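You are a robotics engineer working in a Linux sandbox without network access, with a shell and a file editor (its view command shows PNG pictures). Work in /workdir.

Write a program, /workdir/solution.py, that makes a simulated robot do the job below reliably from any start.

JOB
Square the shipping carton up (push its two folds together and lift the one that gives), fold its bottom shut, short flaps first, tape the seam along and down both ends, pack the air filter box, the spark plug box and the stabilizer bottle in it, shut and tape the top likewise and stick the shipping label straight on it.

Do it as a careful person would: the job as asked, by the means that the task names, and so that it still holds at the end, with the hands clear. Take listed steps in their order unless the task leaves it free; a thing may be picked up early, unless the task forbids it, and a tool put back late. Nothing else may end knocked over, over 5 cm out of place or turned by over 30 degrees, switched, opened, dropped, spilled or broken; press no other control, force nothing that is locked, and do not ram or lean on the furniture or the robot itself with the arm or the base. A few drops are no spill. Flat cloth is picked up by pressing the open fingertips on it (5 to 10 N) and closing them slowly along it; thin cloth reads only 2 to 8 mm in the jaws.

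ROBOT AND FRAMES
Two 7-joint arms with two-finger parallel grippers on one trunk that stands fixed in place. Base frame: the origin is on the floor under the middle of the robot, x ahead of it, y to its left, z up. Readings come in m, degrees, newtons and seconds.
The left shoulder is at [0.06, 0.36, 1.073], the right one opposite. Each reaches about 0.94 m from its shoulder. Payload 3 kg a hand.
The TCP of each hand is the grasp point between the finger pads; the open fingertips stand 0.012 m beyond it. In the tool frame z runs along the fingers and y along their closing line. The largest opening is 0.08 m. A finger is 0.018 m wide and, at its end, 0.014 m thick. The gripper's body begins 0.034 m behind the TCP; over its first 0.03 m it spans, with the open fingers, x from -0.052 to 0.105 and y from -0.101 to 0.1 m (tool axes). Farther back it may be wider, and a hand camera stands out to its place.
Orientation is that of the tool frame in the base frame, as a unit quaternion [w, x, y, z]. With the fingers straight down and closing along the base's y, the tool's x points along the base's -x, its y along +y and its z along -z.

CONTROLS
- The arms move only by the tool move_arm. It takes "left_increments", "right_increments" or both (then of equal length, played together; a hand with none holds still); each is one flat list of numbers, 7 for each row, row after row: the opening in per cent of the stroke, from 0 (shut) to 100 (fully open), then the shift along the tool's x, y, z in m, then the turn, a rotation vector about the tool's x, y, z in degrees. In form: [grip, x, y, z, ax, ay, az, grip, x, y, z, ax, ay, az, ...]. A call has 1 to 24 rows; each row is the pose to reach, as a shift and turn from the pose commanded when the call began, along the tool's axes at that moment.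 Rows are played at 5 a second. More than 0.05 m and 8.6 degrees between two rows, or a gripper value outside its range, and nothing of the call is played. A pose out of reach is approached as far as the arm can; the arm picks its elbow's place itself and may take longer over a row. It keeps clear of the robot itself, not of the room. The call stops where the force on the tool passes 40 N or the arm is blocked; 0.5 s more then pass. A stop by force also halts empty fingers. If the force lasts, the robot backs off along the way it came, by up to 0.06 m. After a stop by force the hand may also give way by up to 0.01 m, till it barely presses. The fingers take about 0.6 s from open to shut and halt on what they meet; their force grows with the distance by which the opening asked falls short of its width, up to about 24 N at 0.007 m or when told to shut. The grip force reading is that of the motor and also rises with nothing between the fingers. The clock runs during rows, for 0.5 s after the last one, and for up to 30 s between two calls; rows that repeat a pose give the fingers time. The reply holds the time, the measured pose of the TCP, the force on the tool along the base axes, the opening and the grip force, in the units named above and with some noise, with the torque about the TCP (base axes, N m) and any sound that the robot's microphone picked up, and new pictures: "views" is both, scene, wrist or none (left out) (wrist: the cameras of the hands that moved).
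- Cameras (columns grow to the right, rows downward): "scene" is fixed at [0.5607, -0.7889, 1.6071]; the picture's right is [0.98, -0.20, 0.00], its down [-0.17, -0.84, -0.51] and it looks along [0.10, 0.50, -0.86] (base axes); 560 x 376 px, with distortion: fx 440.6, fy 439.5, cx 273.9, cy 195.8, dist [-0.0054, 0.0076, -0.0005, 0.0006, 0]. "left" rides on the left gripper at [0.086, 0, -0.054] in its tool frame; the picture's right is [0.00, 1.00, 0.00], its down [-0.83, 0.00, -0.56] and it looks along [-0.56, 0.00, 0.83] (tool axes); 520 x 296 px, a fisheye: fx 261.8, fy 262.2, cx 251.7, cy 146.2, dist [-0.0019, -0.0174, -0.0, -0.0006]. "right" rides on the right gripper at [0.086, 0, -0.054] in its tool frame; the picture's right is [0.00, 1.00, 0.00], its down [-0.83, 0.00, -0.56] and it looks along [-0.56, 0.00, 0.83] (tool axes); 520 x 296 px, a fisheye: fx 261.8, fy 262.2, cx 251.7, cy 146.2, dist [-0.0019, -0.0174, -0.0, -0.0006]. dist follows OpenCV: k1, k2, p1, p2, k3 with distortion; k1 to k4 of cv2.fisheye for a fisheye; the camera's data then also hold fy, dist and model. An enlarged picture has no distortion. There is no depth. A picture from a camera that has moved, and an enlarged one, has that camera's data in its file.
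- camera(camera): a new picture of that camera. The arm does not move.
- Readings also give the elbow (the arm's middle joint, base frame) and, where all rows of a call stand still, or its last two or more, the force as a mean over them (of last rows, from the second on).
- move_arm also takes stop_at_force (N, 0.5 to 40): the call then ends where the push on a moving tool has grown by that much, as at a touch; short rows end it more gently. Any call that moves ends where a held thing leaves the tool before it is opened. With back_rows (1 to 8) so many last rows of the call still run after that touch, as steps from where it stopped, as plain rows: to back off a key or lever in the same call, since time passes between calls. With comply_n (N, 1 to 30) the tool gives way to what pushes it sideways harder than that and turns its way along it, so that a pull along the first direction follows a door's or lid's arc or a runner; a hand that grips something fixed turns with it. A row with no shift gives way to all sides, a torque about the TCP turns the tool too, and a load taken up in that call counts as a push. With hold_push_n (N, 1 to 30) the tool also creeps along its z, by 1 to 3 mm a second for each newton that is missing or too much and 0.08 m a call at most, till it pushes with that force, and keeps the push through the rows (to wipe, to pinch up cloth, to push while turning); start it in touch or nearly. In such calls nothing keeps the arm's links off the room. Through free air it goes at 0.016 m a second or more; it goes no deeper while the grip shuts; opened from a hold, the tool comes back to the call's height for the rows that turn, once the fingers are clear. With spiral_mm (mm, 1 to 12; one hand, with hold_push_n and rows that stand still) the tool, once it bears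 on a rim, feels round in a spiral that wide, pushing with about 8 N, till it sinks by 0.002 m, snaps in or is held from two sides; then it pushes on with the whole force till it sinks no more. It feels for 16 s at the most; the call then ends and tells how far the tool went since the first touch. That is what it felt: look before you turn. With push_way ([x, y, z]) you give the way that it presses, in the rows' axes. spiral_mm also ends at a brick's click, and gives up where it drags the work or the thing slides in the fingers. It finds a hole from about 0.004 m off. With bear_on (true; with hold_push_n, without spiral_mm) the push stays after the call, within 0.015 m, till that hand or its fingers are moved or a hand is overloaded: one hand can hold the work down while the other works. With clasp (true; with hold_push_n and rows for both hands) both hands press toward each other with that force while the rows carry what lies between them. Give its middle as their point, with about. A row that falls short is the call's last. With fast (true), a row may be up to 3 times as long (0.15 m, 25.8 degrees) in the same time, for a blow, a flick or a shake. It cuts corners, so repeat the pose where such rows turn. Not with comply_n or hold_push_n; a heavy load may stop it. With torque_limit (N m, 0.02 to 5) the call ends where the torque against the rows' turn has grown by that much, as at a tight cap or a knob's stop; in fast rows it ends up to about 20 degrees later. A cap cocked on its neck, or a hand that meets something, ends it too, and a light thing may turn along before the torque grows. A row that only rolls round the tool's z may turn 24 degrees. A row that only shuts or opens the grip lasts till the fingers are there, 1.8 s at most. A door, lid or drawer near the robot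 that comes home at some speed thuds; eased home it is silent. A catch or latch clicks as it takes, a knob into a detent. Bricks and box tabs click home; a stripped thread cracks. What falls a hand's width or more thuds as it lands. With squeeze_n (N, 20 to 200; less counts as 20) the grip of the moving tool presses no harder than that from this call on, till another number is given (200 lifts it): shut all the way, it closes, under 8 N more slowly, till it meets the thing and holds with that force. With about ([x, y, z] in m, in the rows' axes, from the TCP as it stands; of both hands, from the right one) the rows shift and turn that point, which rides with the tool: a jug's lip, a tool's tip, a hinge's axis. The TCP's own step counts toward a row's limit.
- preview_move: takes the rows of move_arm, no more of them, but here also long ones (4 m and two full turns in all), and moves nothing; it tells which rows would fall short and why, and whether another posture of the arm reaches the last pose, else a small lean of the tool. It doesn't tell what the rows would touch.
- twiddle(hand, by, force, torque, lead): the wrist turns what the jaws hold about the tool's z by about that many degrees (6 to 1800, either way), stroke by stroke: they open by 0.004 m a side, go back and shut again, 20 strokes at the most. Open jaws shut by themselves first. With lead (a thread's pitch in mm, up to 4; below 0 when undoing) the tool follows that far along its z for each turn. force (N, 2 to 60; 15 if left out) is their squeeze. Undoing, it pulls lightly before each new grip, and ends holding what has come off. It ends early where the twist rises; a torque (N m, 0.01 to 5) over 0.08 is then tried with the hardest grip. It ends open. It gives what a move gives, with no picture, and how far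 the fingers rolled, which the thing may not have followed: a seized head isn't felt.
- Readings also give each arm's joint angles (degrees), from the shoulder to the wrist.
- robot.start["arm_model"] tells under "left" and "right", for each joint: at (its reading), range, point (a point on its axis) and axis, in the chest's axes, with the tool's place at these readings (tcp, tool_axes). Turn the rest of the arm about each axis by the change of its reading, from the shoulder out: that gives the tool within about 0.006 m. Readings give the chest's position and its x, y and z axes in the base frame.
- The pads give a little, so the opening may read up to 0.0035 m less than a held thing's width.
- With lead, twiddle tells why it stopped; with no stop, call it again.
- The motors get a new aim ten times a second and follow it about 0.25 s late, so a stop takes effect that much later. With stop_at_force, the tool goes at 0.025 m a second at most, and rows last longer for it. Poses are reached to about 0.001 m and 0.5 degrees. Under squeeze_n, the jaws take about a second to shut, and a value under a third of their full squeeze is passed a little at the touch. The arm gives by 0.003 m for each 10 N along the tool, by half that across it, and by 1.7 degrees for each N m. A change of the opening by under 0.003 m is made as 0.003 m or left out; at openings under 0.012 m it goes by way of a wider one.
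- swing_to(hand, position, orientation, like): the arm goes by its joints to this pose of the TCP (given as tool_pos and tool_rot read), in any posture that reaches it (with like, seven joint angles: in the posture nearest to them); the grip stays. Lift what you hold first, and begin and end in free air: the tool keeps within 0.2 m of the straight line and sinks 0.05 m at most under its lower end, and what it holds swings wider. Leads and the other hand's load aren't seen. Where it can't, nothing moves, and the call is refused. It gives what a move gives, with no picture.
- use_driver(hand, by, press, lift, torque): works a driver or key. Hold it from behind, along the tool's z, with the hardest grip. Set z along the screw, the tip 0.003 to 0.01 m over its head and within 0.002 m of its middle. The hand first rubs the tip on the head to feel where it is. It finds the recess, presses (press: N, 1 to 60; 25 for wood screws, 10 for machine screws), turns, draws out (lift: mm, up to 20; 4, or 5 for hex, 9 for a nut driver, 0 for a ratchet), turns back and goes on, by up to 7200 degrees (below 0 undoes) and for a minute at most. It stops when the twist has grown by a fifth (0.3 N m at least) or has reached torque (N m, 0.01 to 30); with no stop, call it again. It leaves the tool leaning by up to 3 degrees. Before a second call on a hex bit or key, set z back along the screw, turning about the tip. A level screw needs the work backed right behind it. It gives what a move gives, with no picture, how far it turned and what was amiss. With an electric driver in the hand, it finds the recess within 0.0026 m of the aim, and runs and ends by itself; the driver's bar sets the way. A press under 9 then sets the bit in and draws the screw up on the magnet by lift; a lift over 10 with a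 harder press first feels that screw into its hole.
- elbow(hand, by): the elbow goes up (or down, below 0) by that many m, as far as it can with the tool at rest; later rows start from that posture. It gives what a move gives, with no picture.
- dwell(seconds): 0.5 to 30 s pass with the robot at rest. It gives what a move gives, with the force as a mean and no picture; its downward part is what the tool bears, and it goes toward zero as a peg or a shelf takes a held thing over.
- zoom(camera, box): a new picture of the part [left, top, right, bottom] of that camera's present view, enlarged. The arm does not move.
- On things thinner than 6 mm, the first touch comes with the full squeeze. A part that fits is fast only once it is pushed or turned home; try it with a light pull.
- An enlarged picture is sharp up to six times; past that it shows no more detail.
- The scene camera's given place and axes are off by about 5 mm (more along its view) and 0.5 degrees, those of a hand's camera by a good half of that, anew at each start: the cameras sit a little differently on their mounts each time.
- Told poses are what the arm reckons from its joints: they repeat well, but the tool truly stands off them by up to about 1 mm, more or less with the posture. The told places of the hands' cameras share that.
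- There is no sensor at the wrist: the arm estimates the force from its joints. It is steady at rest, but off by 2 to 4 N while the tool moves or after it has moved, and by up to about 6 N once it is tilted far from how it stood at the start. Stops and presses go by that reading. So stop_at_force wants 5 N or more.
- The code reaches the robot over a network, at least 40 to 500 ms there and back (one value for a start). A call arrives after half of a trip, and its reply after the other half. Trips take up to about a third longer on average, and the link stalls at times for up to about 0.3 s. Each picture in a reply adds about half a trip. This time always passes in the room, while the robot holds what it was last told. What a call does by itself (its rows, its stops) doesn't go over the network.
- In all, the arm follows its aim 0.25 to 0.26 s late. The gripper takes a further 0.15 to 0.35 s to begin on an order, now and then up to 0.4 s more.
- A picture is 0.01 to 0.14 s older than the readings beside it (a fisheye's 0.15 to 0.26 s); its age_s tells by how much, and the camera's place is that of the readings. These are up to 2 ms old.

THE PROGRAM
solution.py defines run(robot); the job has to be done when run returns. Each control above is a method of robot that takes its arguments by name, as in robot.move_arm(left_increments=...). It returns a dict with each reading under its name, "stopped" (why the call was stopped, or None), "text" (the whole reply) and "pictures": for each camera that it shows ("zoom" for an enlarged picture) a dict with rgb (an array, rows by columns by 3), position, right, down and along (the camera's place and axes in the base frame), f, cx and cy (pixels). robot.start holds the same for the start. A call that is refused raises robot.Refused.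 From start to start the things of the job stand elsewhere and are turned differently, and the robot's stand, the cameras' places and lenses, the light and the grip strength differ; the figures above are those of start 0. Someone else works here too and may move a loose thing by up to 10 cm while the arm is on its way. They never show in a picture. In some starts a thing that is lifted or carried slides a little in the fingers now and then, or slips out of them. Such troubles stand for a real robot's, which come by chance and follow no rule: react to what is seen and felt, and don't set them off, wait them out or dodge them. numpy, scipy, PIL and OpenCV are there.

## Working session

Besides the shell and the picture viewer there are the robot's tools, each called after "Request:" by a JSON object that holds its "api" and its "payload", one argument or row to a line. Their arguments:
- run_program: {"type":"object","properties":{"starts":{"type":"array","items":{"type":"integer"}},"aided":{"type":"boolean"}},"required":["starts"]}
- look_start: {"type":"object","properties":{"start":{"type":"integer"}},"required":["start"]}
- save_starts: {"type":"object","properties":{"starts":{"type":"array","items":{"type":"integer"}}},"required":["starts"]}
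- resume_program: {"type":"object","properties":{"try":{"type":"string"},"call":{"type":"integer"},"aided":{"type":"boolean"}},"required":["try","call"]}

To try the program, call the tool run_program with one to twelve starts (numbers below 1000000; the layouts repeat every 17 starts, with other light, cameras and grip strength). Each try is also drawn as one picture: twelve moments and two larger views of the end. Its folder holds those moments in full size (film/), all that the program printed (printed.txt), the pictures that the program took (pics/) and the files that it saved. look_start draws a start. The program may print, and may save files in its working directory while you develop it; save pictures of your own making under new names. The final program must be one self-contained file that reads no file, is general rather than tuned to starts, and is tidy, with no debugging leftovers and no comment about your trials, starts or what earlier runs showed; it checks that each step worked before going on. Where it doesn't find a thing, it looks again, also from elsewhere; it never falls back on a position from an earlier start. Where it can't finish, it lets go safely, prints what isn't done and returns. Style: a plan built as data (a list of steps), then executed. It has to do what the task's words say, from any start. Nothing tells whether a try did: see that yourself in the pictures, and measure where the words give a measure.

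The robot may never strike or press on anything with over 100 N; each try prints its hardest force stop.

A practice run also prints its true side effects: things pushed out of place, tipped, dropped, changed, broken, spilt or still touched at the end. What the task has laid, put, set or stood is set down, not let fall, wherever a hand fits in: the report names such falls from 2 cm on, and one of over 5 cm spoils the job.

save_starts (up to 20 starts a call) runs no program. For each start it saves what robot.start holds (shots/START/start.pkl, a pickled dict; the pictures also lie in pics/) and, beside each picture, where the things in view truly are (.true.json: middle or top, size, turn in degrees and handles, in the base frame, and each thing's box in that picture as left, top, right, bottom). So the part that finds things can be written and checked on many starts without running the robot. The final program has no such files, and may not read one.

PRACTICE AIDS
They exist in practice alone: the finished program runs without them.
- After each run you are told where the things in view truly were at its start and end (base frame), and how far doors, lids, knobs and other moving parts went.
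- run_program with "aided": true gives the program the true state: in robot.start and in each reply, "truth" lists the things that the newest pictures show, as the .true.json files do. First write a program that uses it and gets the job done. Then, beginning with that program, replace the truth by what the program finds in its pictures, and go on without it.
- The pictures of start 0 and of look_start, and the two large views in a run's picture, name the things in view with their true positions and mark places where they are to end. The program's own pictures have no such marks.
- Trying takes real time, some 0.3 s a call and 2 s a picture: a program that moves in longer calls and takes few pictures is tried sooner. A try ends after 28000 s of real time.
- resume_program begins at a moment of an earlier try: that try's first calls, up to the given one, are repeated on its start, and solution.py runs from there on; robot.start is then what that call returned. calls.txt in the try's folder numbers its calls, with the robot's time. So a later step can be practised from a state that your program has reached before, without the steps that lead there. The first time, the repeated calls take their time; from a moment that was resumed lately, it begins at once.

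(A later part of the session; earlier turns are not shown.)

```bash
cd /workdir && wc -l src/*.py && cat src/a_base.py && cat src/c_arm.py
```

```text
   150 src/a_base.py
   379 src/c_arm.py
    89 src/d_carton.py
   265 src/f_sight.py
   177 src/g_things.py
   329 src/h_moves.py
    98 src/i_places.py
   196 src/j_bench.py
   620 src/k_job.py
  2303 total
"""Set up a shipping carton, pack it, tape it shut and label it, with two arms."""
import contextlib
import copy
import functools
import heapq
import itertools
from collections import namedtuple

import cv2
import numpy as np
from scipy.spatial.transform import Rotation

X, Y, Z = np.eye(3)
HANDS = ("left", "right")
OTHER = dict(zip(HANDS, HANDS[::-1]))
TABLE = 0.74


class Trouble(Exception):
    """A step did not go as it should."""


def require(condition, complaint):
    if not condition:
        raise Trouble(complaint)


# ---------------------------------------------------------------- geometry

Pose = namedtuple("Pose", "p R grip", defaults=[None])
Box = namedtuple("Box", "c R half round", defaults=[False])


def unit(v):
    return np.asarray(v, float) / np.linalg.norm(v)


def cos_sin(degrees):
    return np.cos(np.radians(degrees)), np.sin(np.radians(degrees))


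def blend(u, v, degrees):
    """The direction u, leant toward v by so many degrees."""
    c, s = cos_sin(degrees)
    return u * c + v * s


def heading(degrees):
    return blend(X, Y, degrees)


def bearing(v):
    return float(np.degrees(np.arctan2(v[1], v[0])))


def wrap(degrees, period=360):
    return (degrees + period / 2) % period - period / 2


def from_vector(v):
    return cv2.Rodrigues(np.asarray(v, float))[0]


def to_vector(R):
    return Rotation.from_matrix(R).as_rotvec()


def rot(axis, degrees):
    return from_vector(unit(axis) * np.radians(degrees))


def angle_between(A, B):
    return float(np.degrees(np.arccos(np.clip((np.trace(A.T @ B) - 1) / 2, -1, 1))))


def aim(z, x):
    """The tool frame with the fingers along z and the camera on the side of x."""
    z = unit(z)
    x = unit(x - z * (x @ z))
    return frame(x, cross(z, x))


def level(yaw):
    return frame(heading(yaw), heading(yaw + 90))


def shifted(pose, by):
    return pose._replace(p=pose.p + by)


def backed(pose, distance):
    return shifted(pose, -distance * pose.R[:, 2])


def gripping(pose, grip):
    return pose._replace(grip=grip)


def compose(base, pose):
    """A pose that is given in the frame `base`, in the room's frame."""
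    return Pose(base.p + base.R @ pose.p, base.R @ pose.R, pose.grip)


def relative(base, pose):
    """A pose in the room, in the frame `base`."""
    return Pose((pose.p - base.p) @ base.R, base.R.T @ pose.R, pose.grip)


def inverse(pose):
    return Pose(-pose.p @ pose.R, pose.R.T)


def cross(u, v):
    return np.array([u[1] * v[2] - u[2] * v[1], u[2] * v[0] - u[0] * v[2], u[0] * v[1] - u[1] * v[0]])


def frame(x, y):
    return np.array([x, y, cross(x, y)]).T


def block(c, R, *half):
    return Box(np.asarray(c, float), R, np.array(half))


def drum(c, R, radius, half_height):
    """A cylinder about the third axis of R."""
    return Box(np.asarray(c, float), R, np.array([radius, radius, half_height]), True)


def skin(box):
    """The corners of a box, or points round the rims of a cylinder."""
    rim = [heading(turn) for turn in range(0, 360, 30)] if box.round else [X + Y, X - Y, Y - X, -X - Y]
    return box.c + (np.vstack([rim - Z, rim + Z]) * box.half) @ box.R.T


def at_height(p, z):
    return np.array([p[0], p[1], z])


def distance_to(box, points):
    """Signed distance of each point from a box."""
    d = np.abs((points - box.c) @ box.R)
    if box.round:
        d = np.stack([np.hypot(d[..., 0], d[..., 1]), d[..., 2]], -1) - box.half[1:]
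    else:
        d = d - box.half
    return np.linalg.norm(np.maximum(d, 0), axis=-1) + np.minimum(d.max(-1), 0)


DOWN = aim(-Z, -X)


# ---------------------------------------------------------------- the arms

class Arm:
    """Kinematics of one arm, to foresee whether it can follow a path."""

    def __init__(self, start, hand):
        model = start["arm_model"][hand]
        chest = np.array(start["chest position"])
        self.zero = np.array(model["at"], float)
        self.low, self.high = np.array(model["range"], float).T
        self.points = np.array(model["point"]) + chest
        self.axes = np.array([unit(a) for a in model["axis"]])
        self.tcp = np.array(model["tcp"]) + chest
        self.tool = np.array(model["tool_axes"]).T
        self.shoulder = self.points[1]

    def forward(self, q):
        R, t, points, axes = np.eye(3), np.zeros(3), [], []
        for p, a, turn in zip(self.points, self.axes, np.radians(q - self.zero)):
            points.append(R @ p + t)
            axes.append(R @ a)
            R = R @ from_vector(a * turn)
            t = points[-1] - R @ p
        return R @ self.tcp + t, R @ self.tool, np.array(points), np.array(axes)

    def solve(self, pose, q, rounds=20):
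        """Joint angles for a pose, reached from q, and how far they miss it."""
        middle, half = (self.high + self.low) / 2, (self.high - self.low) / 2
        for i in range(rounds + 1):
            p, R, points, axes = self.forward(q)
            miss = np.r_[pose.p - p, 0.3 * cv2.Rodrigues(pose.R @ R.T)[0].ravel()]
            if i == rounds or (i > 2 and miss @ miss < 1e-7):
                return q, np.linalg.norm(miss)
            J = np.vstack([np.cross(axes, p - points).T, 0.3 * axes.T])
            u = (q - middle) / half
            weighted = J.T / (1 + (25 * np.maximum(np.abs(u) - 0.8, 0)) ** 2)[:, None]
            solver = weighted @ np.linalg.inv(J @ weighted + 1e-4 * np.eye(6))
            away = -0.15 * u ** 7
            step = solver @ (miss - J @ away) + away
            step *= min(1, 0.25 / (np.abs(step).max() + 1e-9))
            q = np.clip(q + np.degrees(step), self.low + 1, self.high - 1)

    def stretch(self, places, directions):
        """The least distance from shoulder to wrist with the tool at these places, pointing these ways."""
        way = self.shoulder - places + 0.21 * directions
        along = (way * directions).sum(-1)
        return np.hypot(np.sqrt((way ** 2).sum(-1) - along ** 2) - 0.088, along)

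    def room(self, q):
        """Degrees left to the nearest joint limit or to the outstretched elbow."""
        return min((q - self.low).min(), (self.high - q).min(), q[3] - 35)

    def follow(self, poses, q):
        """The postures along a path, or None where the arm would fall short."""
        postures = []
        for pose in poses:
            q, miss = self.solve(pose, q)
            if miss > 0.002:
                return None
            postures.append(q)
        return postures

    def postures(self, pose):
        """Some different ways to stand at a pose, with the elbow up."""
        found = []
        azimuth = bearing(pose.p - self.shoulder)
        for swivel, roll in itertools.product((0, 50, -50), (-150, -45, 60)):
            seed = np.array([azimuth - swivel, 45, swivel, 100, 0, 70, roll], float)
            q, miss = self.solve(pose, seed, 60)
            if miss < 0.002 and all(np.abs(q - other).max() > 15 for other in found):
                found.append(q)
        return found

    def plain_posture(self, pose):
        """The posture for a pose with the elbow straight up."""
        q = np.array([bearing(pose.p - self.shoulder), 20, 0, 110, 0, 60, -45])
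        for _ in range(4):
            q, _ = self.solve(pose, q * [1, 1, 0, 1, 1, 1, 1], 30)
        return q

    def links(self, q):
        """Centres of balls of 6 cm radius that stand for the forearm and the wrist."""
        p, R, points, _ = self.forward(q)
        return np.vstack([np.linspace(points[3], points[5], 5), p - 0.2 * R[:, 2]])


def slab(front, back, pitch):
    """Points on the skin between two rectangles, each (x0, x1, y0, y1, z)."""
    points = []
    layers = int(abs(back[4] - front[4]) / pitch) + 2
    for k, (x0, x1, y0, y1, z) in enumerate(np.linspace(front, back, layers)):
        xs = np.linspace(x0, x1, int((x1 - x0) / pitch) + 2)
        ys = np.linspace(y0, y1, int((y1 - y0) / pitch) + 2)
        points += [(x, y, z) for x in xs for y in ys
                   if k in (0, layers - 1) or x in (x0, x1) or y in (y0, y1)]
    return np.array(points)


NOTHING = np.zeros((0, 3))
CAMERA = np.array([0.086, 0, -0.054])
FINGERTIP = np.array([0.009, 0, 0.0123])
FINGER = np.vstack([
    slab((-.009, .009, 0, .014, .0123), (-.009, .009, 0, .014, -.006), 0.01),
    slab((-.009, .009, .008, .014, -.006), (-.0105, .0105, .012, .026, -.024), 0.01),
    slab((-.0105, .0105, .012, .026, -.03), (-.0105, .0105, .012, .026, -.034), 0.02)])
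HOUSING = np.vstack([
    slab((-.016, .016, -.096, .096, -.034), (-.021, .021, -.102, .102, -.05), 0.017),
    slab((-.021, .021, -.102, .102, -.062), (-.027, .027, -.1, .1, -.12), 0.02),
    slab((-.052, -.028, -.022, .022, -.042), (-.052, -.028, -.022, .022, -.085), 0.02),
    slab((-.013, .013, -.013, .013, .013), (-.013, .013, -.013, .013, -.013), 0.015)
    @ rot(Y, -34).T + [.093, 0, -.065],
    np.linspace([.03, 0, -.092], [.08, 0, -.07], 5),
    [0.047 * heading(a) - h * Z for a in range(0, 360, 30) for h in (.125, .145, .17)]])


def half_gap(grip):
    return grip * 0.0004


def grip_for(gap):
    return float(np.clip(gap / 0.0008, 0, 100))


def fingers(grip):
    finger = FINGER + half_gap(grip) * Y
    return np.vstack([finger, finger * [1, -1, 1]])


def placed(points, pose):
    return points @ pose.R.T + pose.p


def hand_shape(grip):
    return np.vstack([HOUSING, fingers(grip)])


def clearance(points, boxes):
    """The least distance of the points from the boxes."""
    points = np.reshape(points, (-1, 3))
    return min([distance_to(box, points).min(initial=1.0) for box in boxes], default=1.0)


def between(a, b, step, turn):
    """How many rows it takes from one pose to the next."""
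    rows = max(np.linalg.norm(b.p - a.p) / step, angle_between(a.R, b.R) / turn)
    return max(1, int(np.ceil(rows - 1e-3)))


def interpolate(a, b, rows):
    turn = to_vector(a.R.T @ b.R)
    return [Pose(a.p + (b.p - a.p) * f, a.R @ from_vector(turn * f), b.grip)
            for f in np.arange(1, rows + 1) / rows]


def densify(path, step=0.04, turn=10):
    dense = list(path[:1])
    for a, b in zip(path, path[1:]):
        dense += interpolate(a, b, between(a, b, step, turn))
    return dense


def tilt_and_twist(R):
    """A tool frame as a tilt out of the plumb (a rotation vector) and a twist about it."""
    axis = np.cross(-Z, R[:, 2])
    tilt = axis / (np.linalg.norm(axis) + 1e-12) * np.arccos(np.clip(-R[2, 2], -1, 1))
    return tilt, bearing(from_vector(-tilt) @ R[:, 0])


def glide(a, b, long_way):
    """Poses from a to b with the fingers kept downward, twisting the short or the long way."""
    (tilt0, twist0), (tilt1, twist1) = tilt_and_twist(a.R), tilt_and_twist(b.R)
    twist = wrap(twist1 - twist0)
    if long_way:
        twist -= 360 * np.sign(twist)
    turn = np.hypot(twist, np.degrees(np.linalg.norm(tilt1 - tilt0)))
    rows = int(max(np.linalg.norm(b.p - a.p) / 0.04, turn / 7.5)) + 1
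    return [Pose(a.p + (b.p - a.p) * f,
                 from_vector(tilt0 + (tilt1 - tilt0) * f) @ aim(-Z, heading(twist0 + twist * f)), b.grip)
            for f in np.arange(1, rows + 1) / rows]


class Rig:
    """The robot, moved by poses in the base frame."""

    def __init__(self, robot):
        self.robot = robot
        self.reading = dict(robot.start)
        self.arms = {hand: Arm(robot.start, hand) for hand in HANDS}
        self.told = {hand: self.pose(hand)._replace(grip=grip_for(self.gap(hand))) for hand in HANDS}
        self.load = dict.fromkeys(HANDS, NOTHING)
        self.heard = ""

    def call(self, control, **arguments):
        try:
            reply = getattr(self.robot, control)(**arguments)
        except self.robot.Refused as refusal:
            raise Trouble(f"{control} was refused: {refusal}") from None
        self.reading.update(reply)
        self.heard += "".join(line for line in reply["text"].splitlines() if line.startswith("heard"))
        return reply

    def listen(self):
        """What was heard since the last time of asking."""
        heard, self.heard = self.heard, ""
        return heard

    def pose(self, hand):
        w, x, y, z = self.reading[hand + "_tool_rot"]
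        return Pose(np.array(self.reading[hand + "_tool_pos"]), Rotation.from_quat([x, y, z, w]).as_matrix())

    def force(self, hand):
        return np.array(self.reading[hand + "_ft_force"])

    def gap(self, hand):
        return self.reading[hand + "_finger_gap"]

    def joints(self, hand):
        return np.array(self.reading[hand + "_joint angles"], float)

    def miss(self, hand):
        """How far the tool stands from where it was told to, in m and in degrees."""
        told, pose = self.told[hand], self.pose(hand)
        return np.linalg.norm(pose.p - told.p), angle_between(pose.R, told.R)

    def settle(self, hand):
        self.told[hand] = self.pose(hand)._replace(grip=self.told[hand].grip)

    def dwell(self, seconds):
        self.call("dwell", seconds=seconds)

    def play(self, rows, **options):
        """Play rows of poses; True where a touch that was asked for ended them."""
        count = len(next(iter(rows.values())))
        size = -(-count // -(-count // 24))
        for first in range(0, count, size):
            arguments = {}
            for hand, poses in rows.items():
                p, R, _ = self.told[hand]
                arguments[hand + "_increments"] = [
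                    float(v) for row in poses[first:first + size]
                    for v in (row.grip, *R.T @ (row.p - p), *np.degrees(to_vector(R.T @ row.R)))]
            stopped = self.call("move_arm", views="none", **arguments, **options)["stopped"]
            short = []
            for hand, poses in rows.items():
                self.told[hand] = poses[first:first + size][-1]
                distance, angle = self.miss(hand)
                if stopped or distance > 0.03 or angle > 8:
                    self.settle(hand)
                    short.append(hand)
                if stopped and f"{hand} hand): the held thing left" in stopped:
                    self.load[hand] = NOTHING
            if stopped and "stop_at_force" in options:
                return True
            require(not short, f"the {' and '.join(short)} arm stopped short ({stopped or 'out of reach'})")
        return False

    def move(self, left=None, right=None, step=0.018, turn=8, hold=1, **options):
        """Move one hand or both in step through waypoints, at so many m and degrees a row."""
        paths = {hand: [path] if isinstance(path, Pose) else list(path)
                 for hand, path in zip(HANDS, (left, right)) if path is not None}
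        rows = {hand: [self.told[hand]] for hand in paths}
        for i in range(max(map(len, paths.values()))):
            goals = {hand: path[min(i, len(path) - 1)] for hand, path in paths.items()}
            count = max(between(rows[hand][-1], goal, step, turn) for hand, goal in goals.items())
            for hand, goal in goals.items():
                last = rows[hand][-1]
                rows[hand] += interpolate(last, goal if goal.grip is not None else gripping(goal, last.grip), count)
        return self.play({hand: r[1:] + r[-1:] * hold for hand, r in rows.items()}, **options)

    def set_grip(self, hand, grip, **options):
        self.move(**{hand: gripping(self.told[hand], grip)}, hold=5, **options)

    def outline(self, hand, pose):
        return placed(np.vstack([hand_shape(pose.grip), self.load[hand]]), pose)

    def other_hand(self, hand):
        """Boxes round the other hand and its wrist."""
        p, R, _ = self.told[OTHER[hand]]
        return [Box(p - 0.06 * R[:, 2], R, np.array([0.05, 0.12, 0.09])),
                Box(p - 0.07 * R[:, 2] + 0.06 * R[:, 0], R, np.array([0.07, 0.035, 0.05])),
                Box(p - 0.22 * R[:, 2], R, np.array([0.08, 0.08, 0.08]))]

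    def ease(self, hand, poses, q, boxes):
        """Degrees of room that the arm keeps along poses; negative if it cannot follow them."""
        arm = self.arms[hand]
        postures = arm.follow(poses, q)
        if postures is None:
            return -1
        links = np.vstack([arm.links(q) for q in postures[::2]])
        if min(clearance(links, boxes), links[:, 2].min() - TABLE) < 0.055:
            return -1
        return min(arm.room(q) for q in postures[len(postures) // 8:])

    def best_ease(self, hand, path, boxes=()):
        """The room that the arm keeps along a path if it starts in its best posture for it."""
        return max((self.ease(hand, densify(path, 0.06, 20), q, boxes) for q in self.arms[hand].postures(path[0])),
                   default=-1)

    def routes(self, hand, goal, boxes):
        """Free ways to a goal, up, across and down: the lowest for either sense of twist."""
        here = self.told[hand]
        boxes = boxes + self.other_hand(hand)
        ends = min(clearance(self.outline(hand, gripping(pose, goal.grip)), boxes) for pose in (here, goal))
        floor = TABLE + (0.085 if np.linalg.norm((goal.p - here.p)[:2]) > 0.05 else 0.01)
        for long_way in (False, True):
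            for z in np.arange(min(here.p[2], goal.p[2]), 1.22, 0.03):
                a, b = (Pose(at_height(pose.p, max(z, pose.p[2])), pose.R, goal.grip) for pose in (here, goal))
                across = glide(a, b, long_way)
                points = np.vstack([self.outline(hand, pose) for pose in [a] + across])
                if clearance(points, boxes) > min(0.025, ends - 0.002) and points[:, 2].min() > floor:
                    yield [gripping(a, here.grip)] + across + [goal]
                    break

    def travel(self, hand, goal, boxes, then=()):
        """Go to a goal clear of the boxes, in a posture in which the arm can go on through `then`."""
        goal = goal if goal.grip is not None else gripping(goal, self.told[hand].grip)
        after = densify([goal, *then])
        outline = self.outline(hand, goal)
        require(min(clearance(outline, boxes), outline[:, 2].min() - TABLE) > 0,
                f"there is no room for the {hand} hand at {np.round(goal.p, 2)}")
        routes = list(self.routes(hand, goal, boxes))
        best, room = None, 0
        for route in routes:
            ease = self.ease(hand, densify([self.told[hand]] + route) + after, self.joints(hand), boxes)
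            if ease > room + 4 * (best is not None):
                best, room = route, ease
            if room > 12:
                break
        if room < (1 if len(self.load[hand]) else 6):  # a swing may turn a load in the jaws
            best = self.swing(hand, goal, after, boxes, room) or best
        require(best, f"the {hand} arm finds no way to {np.round(goal.p, 2)}")
        near = shifted(goal, min(0.14, best[-2].p[2] - goal.p[2]) * Z)
        self.move(**{hand: best[:-1] + densify([near, goal], 0.02)}, step=0.045, turn=8.4)
        distance, angle = self.miss(hand)
        if distance > 0.002 or angle > 0.8:
            self.settle(hand)
            self.move(**{hand: goal})
            require(self.miss(hand)[0] < 0.005, f"the {hand} arm does not reach {np.round(goal.p, 2)}")

    def swing(self, hand, goal, after, boxes, to_beat):
        """Change to a better posture high over the table; gives the way from there to the goal."""
        here, arm = self.told[hand], self.arms[hand]
        inward = unit(at_height(arm.shoulder - goal.p, 0))
        high = Pose(at_height(goal.p + 0.08 * inward, max(1.1, goal.p[2])), goal.R, goal.grip)
        rest = [high, goal._replace(p=at_height(goal.p, max(1.0, goal.p[2]))), goal]
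        options = sorted((self.ease(hand, densify(rest) + after, q, boxes), q.tolist()) for q in arm.postures(high))
        postures = [q for room, q in options[::-1] if room > to_beat + 2]
        if postures:
            inward = unit(at_height(arm.shoulder - here.p, 0))
            self.move(**{hand: [here._replace(p=at_height(here.p, max(1.0, here.p[2]))),
                                here._replace(p=at_height(here.p + 0.05 * inward, max(1.1, here.p[2])))]}, step=0.04)
            require(any(self.swing_to(hand, high, q) for q in postures), f"the {hand} arm cannot change its posture")
        return rest if postures else None

    def swing_to(self, hand, pose, posture):
        """Whether the arm could go to a pose by its joints."""
        x, y, z, w = map(float, Rotation.from_matrix(pose.R).as_quat())
        with contextlib.suppress(Trouble):
            self.call("swing_to", hand=hand, position=pose.p.tolist(), orientation=[w, x, y, z], like=list(map(float, posture)))
            self.settle(hand)
            return True
        return False

    def unwind(self, hand):
        """Free an arm that has run into a joint's limit: raise it from the shoulder, and let it take its plain posture."""
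        arm, here = self.arms[hand], self.told[hand]
        if arm.room(self.joints(hand)) < 2:
            reach = here.p - arm.shoulder
            turn = rot(unit(np.cross(reach, Z)), np.degrees(max(1.1 - here.p[2], 0) / np.linalg.norm(reach)))
            self.move(**{hand: Pose(arm.shoulder + turn @ reach, turn @ here.R)})
            plain = Pose(at_height(arm.shoulder + 0.5 * unit(at_height(reach, 0)), 1.12), DOWN)
            self.swing_to(hand, plain, arm.plain_posture(plain))

    def straighten(self, hand):
        """With the hand high over the table, bring an elbow that has wandered aside back up."""
        if abs(self.joints(hand)[2]) > 50:
            self.swing_to(hand, self.told[hand], self.arms[hand].plain_posture(self.told[hand]))
```

```bash
cd /workdir && cat src/d_carton.py src/f_sight.py src/g_things.py
```

```text
# ---------------------------------------------------------------- the carton

CARD = 0.0033
HALF = np.array([0.11, 0.075, 0.0505])
OUTER = HALF + [CARD, CARD, 0.0017]
FLAP, TAPE = 0.076, 0.048
HINGE, CREASE = (0.0445, HALF[2]), (0.047, HALF[2])  # short and long flaps: inner edge and middle of the fold
TUBE = HALF[2] + FLAP
FLOOR = TABLE + 2 * CARD
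SHORT, LONG = (0, 1), (2, 3)


class Carton:
    """The carton.

    Its axes are a along it, n across it and u toward the end that is being worked on.  `flaps`
    and `far_flaps` hold the angles at that end and at the other one, for the sides -a, +a, -n
    and +n: 0 in line with the wall, 90 shut, below 0 bent outward.  `skew` is the angle between
    its walls: about 0 folded flat, 90 square.
    """

    def __init__(self, c, M, flaps=(0, 0, 0, 0), far_flaps=(0, 0, 0, 0), skew=90):
        self.c, self.M, self.skew = np.array(c, float), M, skew
        self.flaps, self.far_flaps = np.array(flaps, float), np.array(far_flaps, float)
        self.a, self.n, self.u = M.T
        self.pose, self.yaw = Pose(self.c, M), bearing(self.a)

    def changed(self, **changes):
        return Carton(**{**dict(c=self.c, M=self.M, flaps=self.flaps, far_flaps=self.far_flaps, skew=self.skew),
                         **changes})

    def posed(self, c, M):
        """The same carton resting on the table over c."""
        below = OUTER[2] if (self.far_flaps if M[2, 2] > 0 else self.flaps).min() > 80 else TUBE
        height = np.abs(M[2]) @ [OUTER[0], HALF[1] * cos_sin(self.skew)[1] + CARD, below]
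        return self.changed(c=at_height(c, TABLE + height), M=M)

    def moved(self, dx, dy, turn):
        return self.changed(c=self.c + [dx, dy, 0], M=level(turn) @ self.M)

    def folded(self, which, angles):
        flaps = self.flaps.copy()
        flaps[list(which)] = angles
        return self.changed(flaps=flaps)

    def reversed(self):
        """The same carton, with its other end as the one to work on."""
        order = [0, 1, 3, 2]
        return Carton(self.c, self.M * [1, -1, -1], self.far_flaps[order], self.flaps[order], 180 - self.skew)

    def outward(self, k):
        return (blend(self.a, self.n, self.skew - 90), self.n)[k // 2] * (-1, 1)[k % 2]

    def wall(self, k):
        """The middle of a wall's inner face."""
        return self.c + HALF[k // 2] * (self.a, blend(self.a, self.n, self.skew))[k // 2] * (-1, 1)[k % 2]

    def flap(self, k, angle=None, end=1):
        """Middle of the hinge, direction from it to the free edge, and the outer face's normal."""
        if angle is None:
            angle = (self.flaps if end > 0 else self.far_flaps)[k]
        out, up = self.outward(k), end * self.u
        return self.wall(k) + HINGE[k // 2] * up, blend(up, -out, angle), blend(out, up, angle)

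    def flap_panel(self, k, angle=None, end=1):
        _, along, normal = self.flap(k, angle, end)
        crease = self.wall(k) + CARD / 2 * self.outward(k) + CREASE[k // 2] * end * self.u
        return block(crease + along * FLAP / 2, frame(along, normal), FLAP / 2, CARD / 2, HALF[1 - k // 2] - 0.003)

    def solids(self):
        """Boxes for the four walls, the four flaps, the four far flaps and, if the flaps are shut, the tape on them."""
        walls = [block(self.wall(k) + CARD / 2 * self.outward(k), frame(self.u, self.outward(k)),
                       CREASE[k // 2], CARD / 2, HALF[1 - k // 2]) for k in range(4)]
        tape = [block(self.c + OUTER[2] * self.u, self.M, OUTER[0], TAPE / 2, 0.0002)] if self.is_shut() else []
        return walls + [self.flap_panel(k, end=end) for end in (1, -1) for k in range(4)] + tape

    def is_shut(self):
        return self.flaps.min() >= 90

    def bulk(self):
        """Boxes to steer round."""
        return self.solids() + ([Box(self.c, self.M, HALF)] if self.skew > 80 else [])


def lying(c, yaw, skew):
    """The carton on its -n wall, its bottom flaps toward the robot at a yaw of -90."""
    return Carton(c, frame(heading(yaw), Z), skew=skew).posed(c, frame(heading(yaw), Z))


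# ---------------------------------------------------------------- seeing

OPPONENTS = np.array([[1 / 3, 1 / 3, 1 / 3], [1.2, -1.2, 0], [0.5, 0.5, -1]], np.float32)
CHANCE = 0.3


def edge_filter(degrees):
    """A kernel that gives the slope across a line of this direction."""
    x, y = np.meshgrid(np.arange(-6, 7), np.arange(-6, 7))
    c, s = cos_sin(degrees)
    along, across = x * c + y * s, y * c - x * s
    kernel = across * np.exp(-(along / 2.8) ** 2 / 2 - across ** 2 / 2)
    return (kernel / (kernel * across).sum()).astype(np.float32)


def telling(slope, usual):
    """From 0 to 1: how far a slope of colour stands out from the usual one."""
    return slope ** 2 / (slope ** 2 + usual ** 2)


@functools.lru_cache(maxsize=None)
def edge_samples(half, is_round, spacing):
    """Points on a solid's edges: place, direction, the two faces' normals, and 1 on a smooth side."""
    half, rows = np.array(half), []

    def line(middle, axis, one, other, smooth):
        count = int(2 * (half @ axis) / spacing + 0.4)
        for f in (np.arange(count) + 0.5) / max(count, 1) * 2 - 1:
            rows.append([*middle + f * half * axis, *axis, *one, *other, smooth])

    if is_round:
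        for turn in range(0, 360, 10):
            line(half * heading(turn), Z, heading(turn - 5) / half, heading(turn + 5) / half, 1)
        for turn, end in itertools.product(np.arange(0, 360, np.degrees(spacing / half[0])), (-Z, Z)):
            rows.append([*half * (heading(turn) + end), *unit(half * heading(turn + 90)), *heading(turn) / half, *end, 0])
    else:
        for (axis, u, v), s, t in itertools.product(((X, Y, Z), (Y, Z, X), (Z, X, Y)), (-1, 1), (-1, 1)):
            line(half * (s * u + t * v), axis, s * u, t * v, 0)
    return np.array(rows)


def hidden(points, eye, solids):
    """Which of the points a solid hides from the eye."""
    blocked = np.zeros(len(points), bool)
    for solid in solids:
        start = (points - solid.c) @ solid.R
        way = (eye - solid.c) @ solid.R - start + 1e-9
        half = np.maximum(solid.half * ([0.7, 0.7, 1] if solid.round else 1) - 0.0005, 0)
        one, other = (-half - start) / way, (half - start) / way
        enter, leave = np.minimum(one, other).max(1), np.maximum(one, other).min(1)
        blocked |= (enter < leave) & (leave > 0) & (enter < 1)
    return blocked


class View:
    """A picture of a hand's fisheye camera.

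    `mount` holds how that camera is shifted and turned from where it is said to be, and
    `blockers` the solids that are known to stand in the picture.
    """

    def __init__(self, picture, hand_pose, mount, blockers=()):
        self.p = np.array(picture["position"])
        self.R = aim(picture["along"], np.array(picture["right"]))
        self.f = np.array([picture["f"], picture["fy"]])
        self.centre = np.array([picture["cx"], picture["cy"]])
        self.bend = [*picture["dist"][::-1], 1]
        self.mount, self.blockers = mount, list(blockers)
        rgb = np.asarray(picture["rgb"], np.float32)
        self.size = np.array(rgb.shape[1::-1])
        self.usable = self.unmasked(hand_pose)
        self.rgb = rgb / self.cast(rgb, hand_pose)
        self.colours = self.rgb @ OPPONENTS.T
        self.edge_maps, self.paints = self.map_edges(), {}

    def behind(self, solids):
        view = copy.copy(self)
        view.blockers = self.blockers + list(solids)
        return view

    def stand(self):
        return self.p + self.R @ self.mount[:3], self.R @ from_vector(self.mount[3:])

    def project(self, points):
        p, R = self.stand()
        x, y, z = np.moveaxis((points - p) @ R, -1, 0)
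        r = np.hypot(x, y) + 1e-9
        theta = np.minimum(np.arctan2(r, z), 1.4)
        scale = theta * np.polyval(self.bend, theta ** 2) / r
        return np.stack([x * scale, y * scale], -1) * self.f + self.centre

    def on_level(self, pixels, z):
        """Where the rays of pixels meet the level z."""
        p, R = self.stand()
        xy = (pixels - self.centre) / self.f
        theta = bent = np.linalg.norm(xy, axis=-1, keepdims=True) + 1e-9
        for _ in range(6):
            theta = bent / np.polyval(self.bend, theta ** 2)
        rays = np.concatenate([xy / bent * np.sin(theta), np.cos(theta)], -1) @ R.T
        return p + rays * (z - p[2]) / np.minimum(rays[..., 2:], -0.05)

    def patch(self, points, margin=0):
        """A mask of what the hull of some points covers."""
        mask = np.zeros(self.size[::-1], np.uint8)
        hull = cv2.convexHull(np.round(self.project(points)).astype(np.int32))
        cv2.fillConvexPoly(mask, hull, 1)
        if margin:
            cv2.polylines(mask, [hull], True, int(margin > 0), 2 * abs(margin))
        return mask > 0

    def unmasked(self, hand_pose):
        """The pixels that show the room, and not the fingers or the lens's rim."""
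        x, y = np.meshgrid(*map(np.arange, self.size))
        usable = np.hypot(x - self.centre[0], y - self.centre[1]) < 1.04 * self.f[0]
        for finger in np.split(placed(fingers(hand_pose.grip), hand_pose), 2):
            usable &= ~self.patch(finger, 11)
        usable[:2] = usable[-2:] = usable[:, :2] = usable[:, -2:] = False
        return usable

    def cast(self, rgb, hand_pose):
        """The colour that grey has in this picture, as the fingers' links show it."""
        link = slab((0, .01, .014, .024, -.012), (0, .01, .014, .024, -.028), 0.01) + half_gap(hand_pose.grip) * Y
        grey = np.median(rgb[self.patch(placed(link, hand_pose)) | self.patch(placed(link * [1, -1, 1], hand_pose))], 0)
        return np.clip((grey + 3) / (grey + 3).mean(), 0.65, 1.4)

    def lookup(self, image, pixels, *layer):
        u, v = np.moveaxis(np.clip(pixels + 0.5, 0, self.size - 1).astype(int), -1, 0)
        return image[(*layer, v, u)]

    def sees(self, points, solids=()):
        return (self.lookup(self.usable, self.project(points))
                & ~hidden(points, self.stand()[0], [*solids, *self.blockers]))

    def map_edges(self):
        """For eight directions, how near each pixel lies to an edge that runs that way."""
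        light = cv2.GaussianBlur(self.colours[..., 0], (0, 0), 3) + 10
        slopes = np.array([np.linalg.norm(cv2.filter2D(self.colours, -1, edge_filter(turn)), axis=-1) / light
                           for turn in np.arange(8) * 22.5])
        maps = telling(slopes, 0.02 + 2 * np.median(slopes)) * (slopes / (slopes.max(0) + 1e-6)) ** 2
        maps = np.array([cv2.GaussianBlur(cv2.dilate(m, np.ones((3, 3))), (0, 0), 1.5) for m in maps])
        maps[:, ~self.usable] = CHANCE
        return maps

    def outline(self, solids, spacing, only=None):
        """The solids' edges in sight: each point's solid, its place in that solid, in the room, and its direction."""
        eye, parts = self.stand()[0], []
        for i in range(len(solids)) if only is None else only:
            c, R, half, is_round = solids[i]
            rows = edge_samples(tuple(half), is_round, spacing)
            toward = (eye - c) @ R - rows[:, :3]
            one, other = ((toward * rows[:, k:k + 3]).sum(1) > 0 for k in (6, 9))
            rows = rows[np.where(rows[:, 12], one != other, one | other)]
            parts.append(np.column_stack([np.full(len(rows), i), rows[:, :3], rows[:, :3] @ R.T + c, rows[:, 3:6] @ R.T]))
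        rows = np.vstack(parts)
        rows = rows[self.sees(rows[:, 4:7], solids)]
        return rows[:, 0].astype(int), rows[:, 1:4], rows[:, 4:7], rows[:, 7:]

    def support(self, points, directions):
        """How much more than chance the picture shows edges at these points."""
        pixels = self.project(points)
        step = self.project(points + 0.002 * directions) - pixels
        layer = np.round(np.arctan2(step[..., 1], step[..., 0]) * 8 / np.pi).astype(int) % 8
        return self.lookup(self.edge_maps, pixels, layer) - CHANCE

    def nearest_edges(self, points, directions, spacing, reach):
        """The picture's edges within `reach` pixels: normals, distances along them from the origin, and weights."""
        pixels = self.project(points)
        along = self.project(points + spacing * directions) - pixels
        normals = along[:, ::-1] * [-1, 1] / (np.linalg.norm(along, axis=1, keepdims=True) + 1e-9)
        offsets = np.arange(-10.5, 10.6, 0.5)
        grid = pixels[:, None] + offsets[:, None] * normals[:, None]
        profile = np.mean([cv2.remap(self.colours, np.float32(grid + k * along[:, None]), None, cv2.INTER_LINEAR,
                                     borderMode=cv2.BORDER_REPLICATE) for k in np.linspace(-0.9, 0.9, 7)], 0)
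        slope = np.linalg.norm(profile[:, 4:] - profile[:, :-4], axis=-1) / 2 / (profile[..., :1].mean(1) + 10)
        before, peak, after, offsets = slope[:, :-2], slope[:, 1:-1], slope[:, 2:], offsets[3:-3]
        usual = 0.012 + 2.5 * np.percentile(peak, 40, axis=1, keepdims=True)
        merit = telling(peak, usual) * (peak >= before) * (peak > after) * (np.abs(offsets) <= reach)
        best = np.arange(len(points)), (merit * np.exp(-(offsets / reach) ** 2)).argmax(1)
        shift = 0.25 * (after - before)[best] / np.maximum((2 * peak - before - after)[best], 1e-6)
        return normals, (normals * pixels).sum(1) + offsets[best[1]] + np.clip(shift, -0.5, 0.5), merit[best]

    def painted(self, paint):
        """The pixels that have a colour."""
        if paint not in self.paints:
            rgb = cv2.GaussianBlur(self.rgb, (0, 0), 0.8) / np.median(self.colours[..., 0]) + 0.03
            self.paints[paint] = paint(*np.moveaxis(rgb, -1, 0)) & self.usable
        return self.paints[paint]

    def spots(self, paint, z):
        """Where blobs of a colour lie, if they lie at the height z."""
        mask = cv2.morphologyEx(np.uint8(self.painted(paint)), cv2.MORPH_CLOSE, np.ones((5, 5)))
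        _, _, stats, middles = cv2.connectedComponentsWithStats(mask)
        return list(self.on_level(middles[1:][stats[1:, cv2.CC_STAT_AREA] > 40], z))

    def stands_out(self, solid, paint):
        """How much more of a colour there is on a solid than just round it, and on how many pixels."""
        points = skin(solid)
        inside, ring = self.patch(points, -1) & self.usable, self.patch(points, 6) & ~self.patch(points, 1)
        mask = self.painted(paint)
        return mask[inside].sum() / (inside.sum() + 20) - mask[ring].sum() / ((ring & self.usable).sum() + 20), inside.sum()


def agreement(views, solids, spacing=0.006):
    """Which share of the solids' outline the pictures show, and on how many points that rests."""
    shown = [np.zeros(0)]
    for view in views:
        _, _, points, directions = view.outline(solids, spacing)
        if len(points):
            shown.append(view.nearest_edges(points, directions, spacing, 1.5)[2])
    shown = np.concatenate(shown)
    return shown.sum() / max(len(shown), 1), len(shown)


def fit(views, model, guess, spread, spacing=0.006, reaches=(7, 5, 3, 2, 2), noise=2.0):
    """The parameters, within about `spread` of a guess, that lay the model's solids on the pictures' edges."""
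    guess, spread = np.array(guess, float), np.array(spread, float)
    values = guess.copy()
    for reach in reaches:
        solids, marks = model(values), []
        for view in views:
            index, local, points, directions = view.outline(solids, spacing)
            if len(points):
                marks.append((view, index, local, *view.nearest_edges(points, directions, spacing, reach)))
        if not marks:
            break

        def misses(values):
            c, R = (np.array(part) for part in list(zip(*model(values)))[:2])
            return np.concatenate([(view.project(c[i] + np.einsum("nij,nj->ni", R[i], local)) * normals).sum(1) - wanted
                                   for view, i, local, normals, wanted, _ in marks])

        miss, merit = misses(values), np.concatenate([mark[-1] for mark in marks])
        J = np.array([(misses(values + 0.002 * nudge) - miss) / 0.002 for nudge in np.diag(spread)]).T
        step = np.zeros(len(values))
        for _ in range(4):
            weights = merit / (1 + ((miss + J @ step) / (0.35 * reach)) ** 2) / noise ** 2
            step = -np.linalg.solve(J.T * weights @ J + np.eye(len(values)), J.T * weights @ miss + (values - guess) / spread)
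        values = values + step * spread
    return values


def scan(views, solids, pivot, span, turns, count=4, pitch=0.007, spacing=0.012):
    """The likeliest shifts (within ±span) and turns about a pivot of solids that stand on the table."""
    steps = [np.arange(-(s // pitch), s // pitch + 1) * pitch for s in np.broadcast_to(span, 2)]
    places = np.array(list(itertools.product(*steps, turns)), np.float32)
    outlines = [(view, *view.outline(solids, spacing)[2:]) for view in views]
    total = sum(len(points) for _, points, _ in outlines)
    for wanted, keep in ((40, 0.04), (300, 1)):
        c, s = cos_sin(places[:, 2:])
        score = np.zeros(len(places))
        for view, points, directions in outlines:
            pick = np.random.default_rng(0).permutation(len(points))[:len(points) * wanted // max(total, 1) + 1]
            for rows in np.array_split(np.arange(len(places)), len(places) // 3000 + 1):
                turned = [np.stack(np.broadcast_arrays(c[rows] * x - s[rows] * y, s[rows] * x + c[rows] * y, z), -1)
                          for x, y, z in ((points[pick] - pivot).T, directions[pick].T)]
                score[rows] += view.support(turned[0] + pivot + places[rows, None] * [1, 1, 0], turned[1]).sum(1)
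        places = places[np.argsort(-score)[:max(200, int(keep * len(places)))]]
    radius = np.sqrt(2 * np.mean((np.vstack([skin(solid) for solid in solids]) - pivot)[:, :2] ** 2))
    best = []
    while len(places) and len(best) < count:
        best.append(places[0].astype(float))
        places = places[np.linalg.norm((places - places[0]) * [1, 1, np.radians(radius)], axis=1) > 0.018]
    return best


# ---------------------------------------------------------------- the things on the table

UPRIGHT = np.eye(3)
ON_EDGE, ON_END = frame(X, Z), frame(Z, Y)
AIR_FILTER, SPARK_PLUG, BOTTLE = GOODS = "air filter box", "spark plug box", "stabilizer bottle"
GUN, FEEDER, LABEL, LEAFLET = "tape gun", "label feeder", "shipping label", "leaflet"
LEAFLET_SLOPE = blend(X, Z, 62)
FARTHEST = 0.97  # beyond this x stands the leaflet, with pictures of the things on it
ROLLER, HANDLE = np.array([0.143, -0.053, 0.0]), 0.022  # the gun's roller, from its middle, and its handle's width
LIKELY, CERTAIN = 0.7, 1.15  # likenesses of a thing to what the pictures show

# solids, of which the first has the colour; stances as (axes, height); yaws to try;
# how far the thing's middle may lie from a spot of its colour
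Kind = namedtuple("Kind", "solids paint stances yaws span", defaults=[0.03])


def white(r, g, b):
    return (b > 1.3) & (b > 0.78 * r)


def orange(r, g, b):
    return (b < 0.33 * r) & (g < 0.72 * r)


KINDS = {
    AIR_FILTER: Kind([block(0 * X, UPRIGHT, 0.0575, 0.027, 0.016)], lambda r, g, b: b > 1.7 * r,
                     [(UPRIGHT, 0.016), (ON_EDGE, 0.027), (ON_END, 0.0575)], (0, 45, 90, 135)),
    SPARK_PLUG: Kind([block(0 * X, UPRIGHT, 0.045, 0.013, 0.013)], lambda r, g, b: (b < 0.42 * g) & (g > 0.72 * r),
                     [(UPRIGHT, 0.013), (ON_END, 0.045)], (0, 45, 90, 135)),
    BOTTLE: Kind([drum(-0.015 * Z, UPRIGHT, 0.021, 0.0245), drum(0.032 * Z, UPRIGHT, 0.0125, 0.0075)],
                 lambda r, g, b: (g > 1.3 * r) & (g > 1.2 * b),
                 [(UPRIGHT, 0.0395), (ON_END, 0.021)], range(0, 360, 45)),
    GUN: Kind([Box(np.array([-0.09, -0.0155, 0]), frame(Y, Z), np.array([0.012, 0.018, 0.063]), True),
               drum([0.036, 0.01, 0.0245], UPRIGHT, 0.038, 0.0005), drum([0.036, 0.01, -0.001], UPRIGHT, 0.0535, 0.025),
               drum(ROLLER, UPRIGHT, 0.0123, 0.026), block([0.015, -0.0055, -0.028], UPRIGHT, 0.053, 0.0285, 0.0008)],
              lambda r, g, b: (r > 2.1 * g) & (r > 2 * b) & (b > 0.6 * g),
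              [(UPRIGHT, 0.029), (rot(Y, -3.8) @ frame(X, -Y), 0.027), (rot(Y, -6.5) @ ON_EDGE, 0.046),
               (rot(Y, -20.5) @ frame(X, -Z), 0.05)], (0, 45, -45, 90, -90, 135, -135, 180), 0.11),
    FEEDER: Kind([block(0 * X, UPRIGHT, 0.057, 0.038, 0.0002), block([0.026, 0, -0.038], UPRIGHT, 0.059, 0.06, 0.037)],
                 white, [(UPRIGHT, 0.075)], (-45, 0, 45)),
    LABEL: Kind([block(0 * X, UPRIGHT, 0.057, 0.038, 0.0002)], white, [(UPRIGHT, 0)], (0, 45, 90, 135)),
    LEAFLET: Kind([block(0 * X, frame(LEAFLET_SLOPE, Y), 0.1485, 0.21, 0.0005)], white,
                  [(UPRIGHT, 0.1485 * LEAFLET_SLOPE[2])], (0,), (0.12, 0.2))}


class Thing:
    """A rigid thing of a known kind, with its middle c and its axes M."""

    def __init__(self, name, c, M):
        self.name, self.c, self.M = name, np.array(c, float), M
        self.kind, self.pose = KINDS[name], Pose(self.c, M)

    def moved(self, dx, dy, turn):
        return Thing(self.name, self.c + [dx, dy, 0], level(turn) @ self.M)

    def is_upright(self):
        return self.M[2, 2] > 0.99

    def solids(self):
        return [s._replace(c=self.c + self.M @ s.c, R=self.M @ s.R) for s in self.kind.solids]

    def body(self):
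        return max(self.solids(), key=lambda solid: solid.half.prod())

    def skin(self):
        return np.vstack([skin(solid) for solid in self.solids()])

    def rim(self):
        return np.vstack([rim(solid) for solid in self.solids()])

    def likeness(self, views):
        """How well the pictures bear the thing out, by its outline and its colour: about 1.4 at best."""
        solids = self.solids()
        share, count = agreement(views, solids, 0.004)
        contrast, pixels = np.array([view.stands_out(solids[0], self.kind.paint) for view in views]).T
        return share * count / (count + 10) + contrast @ np.sqrt(pixels) / (np.sqrt(pixels).sum() + 1e-9)


def snapped(views, thing, spacing=0.004):
    """The thing shifted and turned a little, till it lies on the pictures' edges."""
    return thing.moved(*fit(views, lambda v: thing.moved(*v).solids(), [0, 0, 0], [0.01, 0.01, 6], spacing))


def best_of(matches):
    return max(matches, key=lambda match: match[0])


def find(name, views, places, base=TABLE):
    """The best match for a thing near any of the places, and its likeness; off the table, only in its usual stance."""
    kind, matches = KINDS[name], [(0, None)]
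    stances = kind.stances if base == TABLE else kind.stances[:1]
    size = np.ptp(Thing(name, 0 * X, UPRIGHT).skin(), axis=0).max()
    turns = np.linspace(-22.5, 22.5, int(size / 0.016) + 2)
    for (M, height), yaw, place in itertools.product(stances, kind.yaws, places):
        near = [view for view in views if view.sees(place + 0.02 * np.array([X, -X, Y, -Y])).sum() > 1]
        near = sorted(near, key=lambda view: np.linalg.norm(view.p - place))[:3]
        thing = Thing(name, at_height(place, base + height), level(yaw) @ M)
        if not near or (name == BOTTLE and M is UPRIGHT and yaw) or (name == GUN and best_of(matches)[0] > CERTAIN):
            continue
        for shift in scan(near, thing.solids(), thing.c, kind.span, turns, 1 + (size > 0.2), 0.005, size / 20):
            match = snapped(near, thing.moved(*shift))
            matches.append((match.likeness(near), match))
    return best_of(matches)


def coloured_places(name, views, base=TABLE):
    """The places within the arms' reach that show a thing's colour."""
    kind, places = KINDS[name], []
    for view in views:
        for spot in view.spots(kind.paint, base + kind.stances[0][1]):
            if 0.5 < spot[0] < FARTHEST and -1.0 < spot[1] < 0.35 and all(np.linalg.norm(spot - place) > 0.03 for place in places):
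                places.append(spot)
    return places


def table_front(views):
    """The x of the table's front edge."""
    edge = block([0.54, -0.25, TABLE], UPRIGHT, 0.0002, 0.45, 0.0002)
    return edge.c[0] + scan(views, [edge], edge.c, (0.1, 0), np.arange(-5, 5.1, 0.5), 1, 0.003)[0][0]


def right_wall(views):
    """The wall at the table's right end, where the wood's warm colour gives way to grey."""
    ys = np.arange(-0.7, -1.12, -0.004)
    grid, warmth = np.array(list(itertools.product(np.arange(0.62, 0.9, 0.01), ys, [TABLE]))), []
    for view in views:
        r, _, b = view.lookup(view.rgb, view.project(grid)).T
        warmth.append(np.ma.array((r - b) / (r + b + 10), mask=~view.sees(grid)).reshape(-1, len(ys)))
    profile = np.ma.median(np.ma.vstack(warmth), 0)
    end = ys[np.argmax(profile < profile.min() + 0.11)]
    return block([0.6, min(end, -0.8) - 0.105, 1.0], UPRIGHT, 1.0, 0.1, 1.0)


def flap_angle(views, carton, k):
    """The angle at which the pictures show a flap."""
    solids, scores = carton.solids(), {}
    for angle in range(-75, 103, 3):
        solids[4 + k] = carton.flap_panel(k, angle)
        scores[angle] = (sum((view.support(*view.outline(solids, 0.008, [4 + k])[2:]) - CHANCE).sum() for view in views)
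                         - 0.06 * min(abs(angle - carton.flaps[k]), 50))
    return max(scores, key=scores.get)


def fitted_carton(views, carton):
    """The carton as the pictures show it, if it is nearly as given, and how well they bear it out."""
    def varied(v):
        changed = carton.moved(*v[:3]).changed(skew=carton.skew + v[3], flaps=carton.flaps + flaps_free * v[4:])
        return changed.posed(changed.c, changed.M)

    flaps_free = carton.u[2] > 0.9 and not carton.is_shut()
    for flap_spread in (6, 4) if flaps_free else (4,):
        carton = varied(fit(views, lambda v: varied(v).solids(), np.zeros(8), [0.01, 0.01, 5, 4] + [flap_spread] * 4))
        if flap_spread == 6:
            for k in LONG + SHORT:
                if k in LONG or carton.flaps[2:].min() < 25:
                    carton = carton.folded([k], flap_angle(views, carton, k))
    share, count = agreement(views, carton.solids())
    return share * count / (count + 20), carton


def find_carton(views, guesses, span, turn):
    """The best match for the carton, in one of the guessed states and within a span and a turn of it."""
    return best_of(fitted_carton(views, guess.moved(*shift)) for guess in guesses
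                   for shift in scan(views, guess.solids(), guess.c, span, np.arange(-turn, turn + 1, 2.5), 2))


def is_taped(views, carton):
    """Whether the pictures show the tape's colour all along the seam: less blue in it than in the card beside it."""
    def blueness(view, across):
        line = [carton.c + OUTER[2] * Z + along * carton.a + across * carton.n for along in np.linspace(-0.1, 0.1, 21)]
        r, _, b = view.lookup(cv2.GaussianBlur(view.rgb, (0, 0), 0.8), view.project(np.array(line))).T
        return b / (r + 1)

    return np.any([np.maximum(blueness(view, -0.01), blueness(view, 0.01))
                   < 0.75 * np.median([blueness(view, -0.05), blueness(view, 0.05)]) for view in views], 0).mean() > 0.9
```

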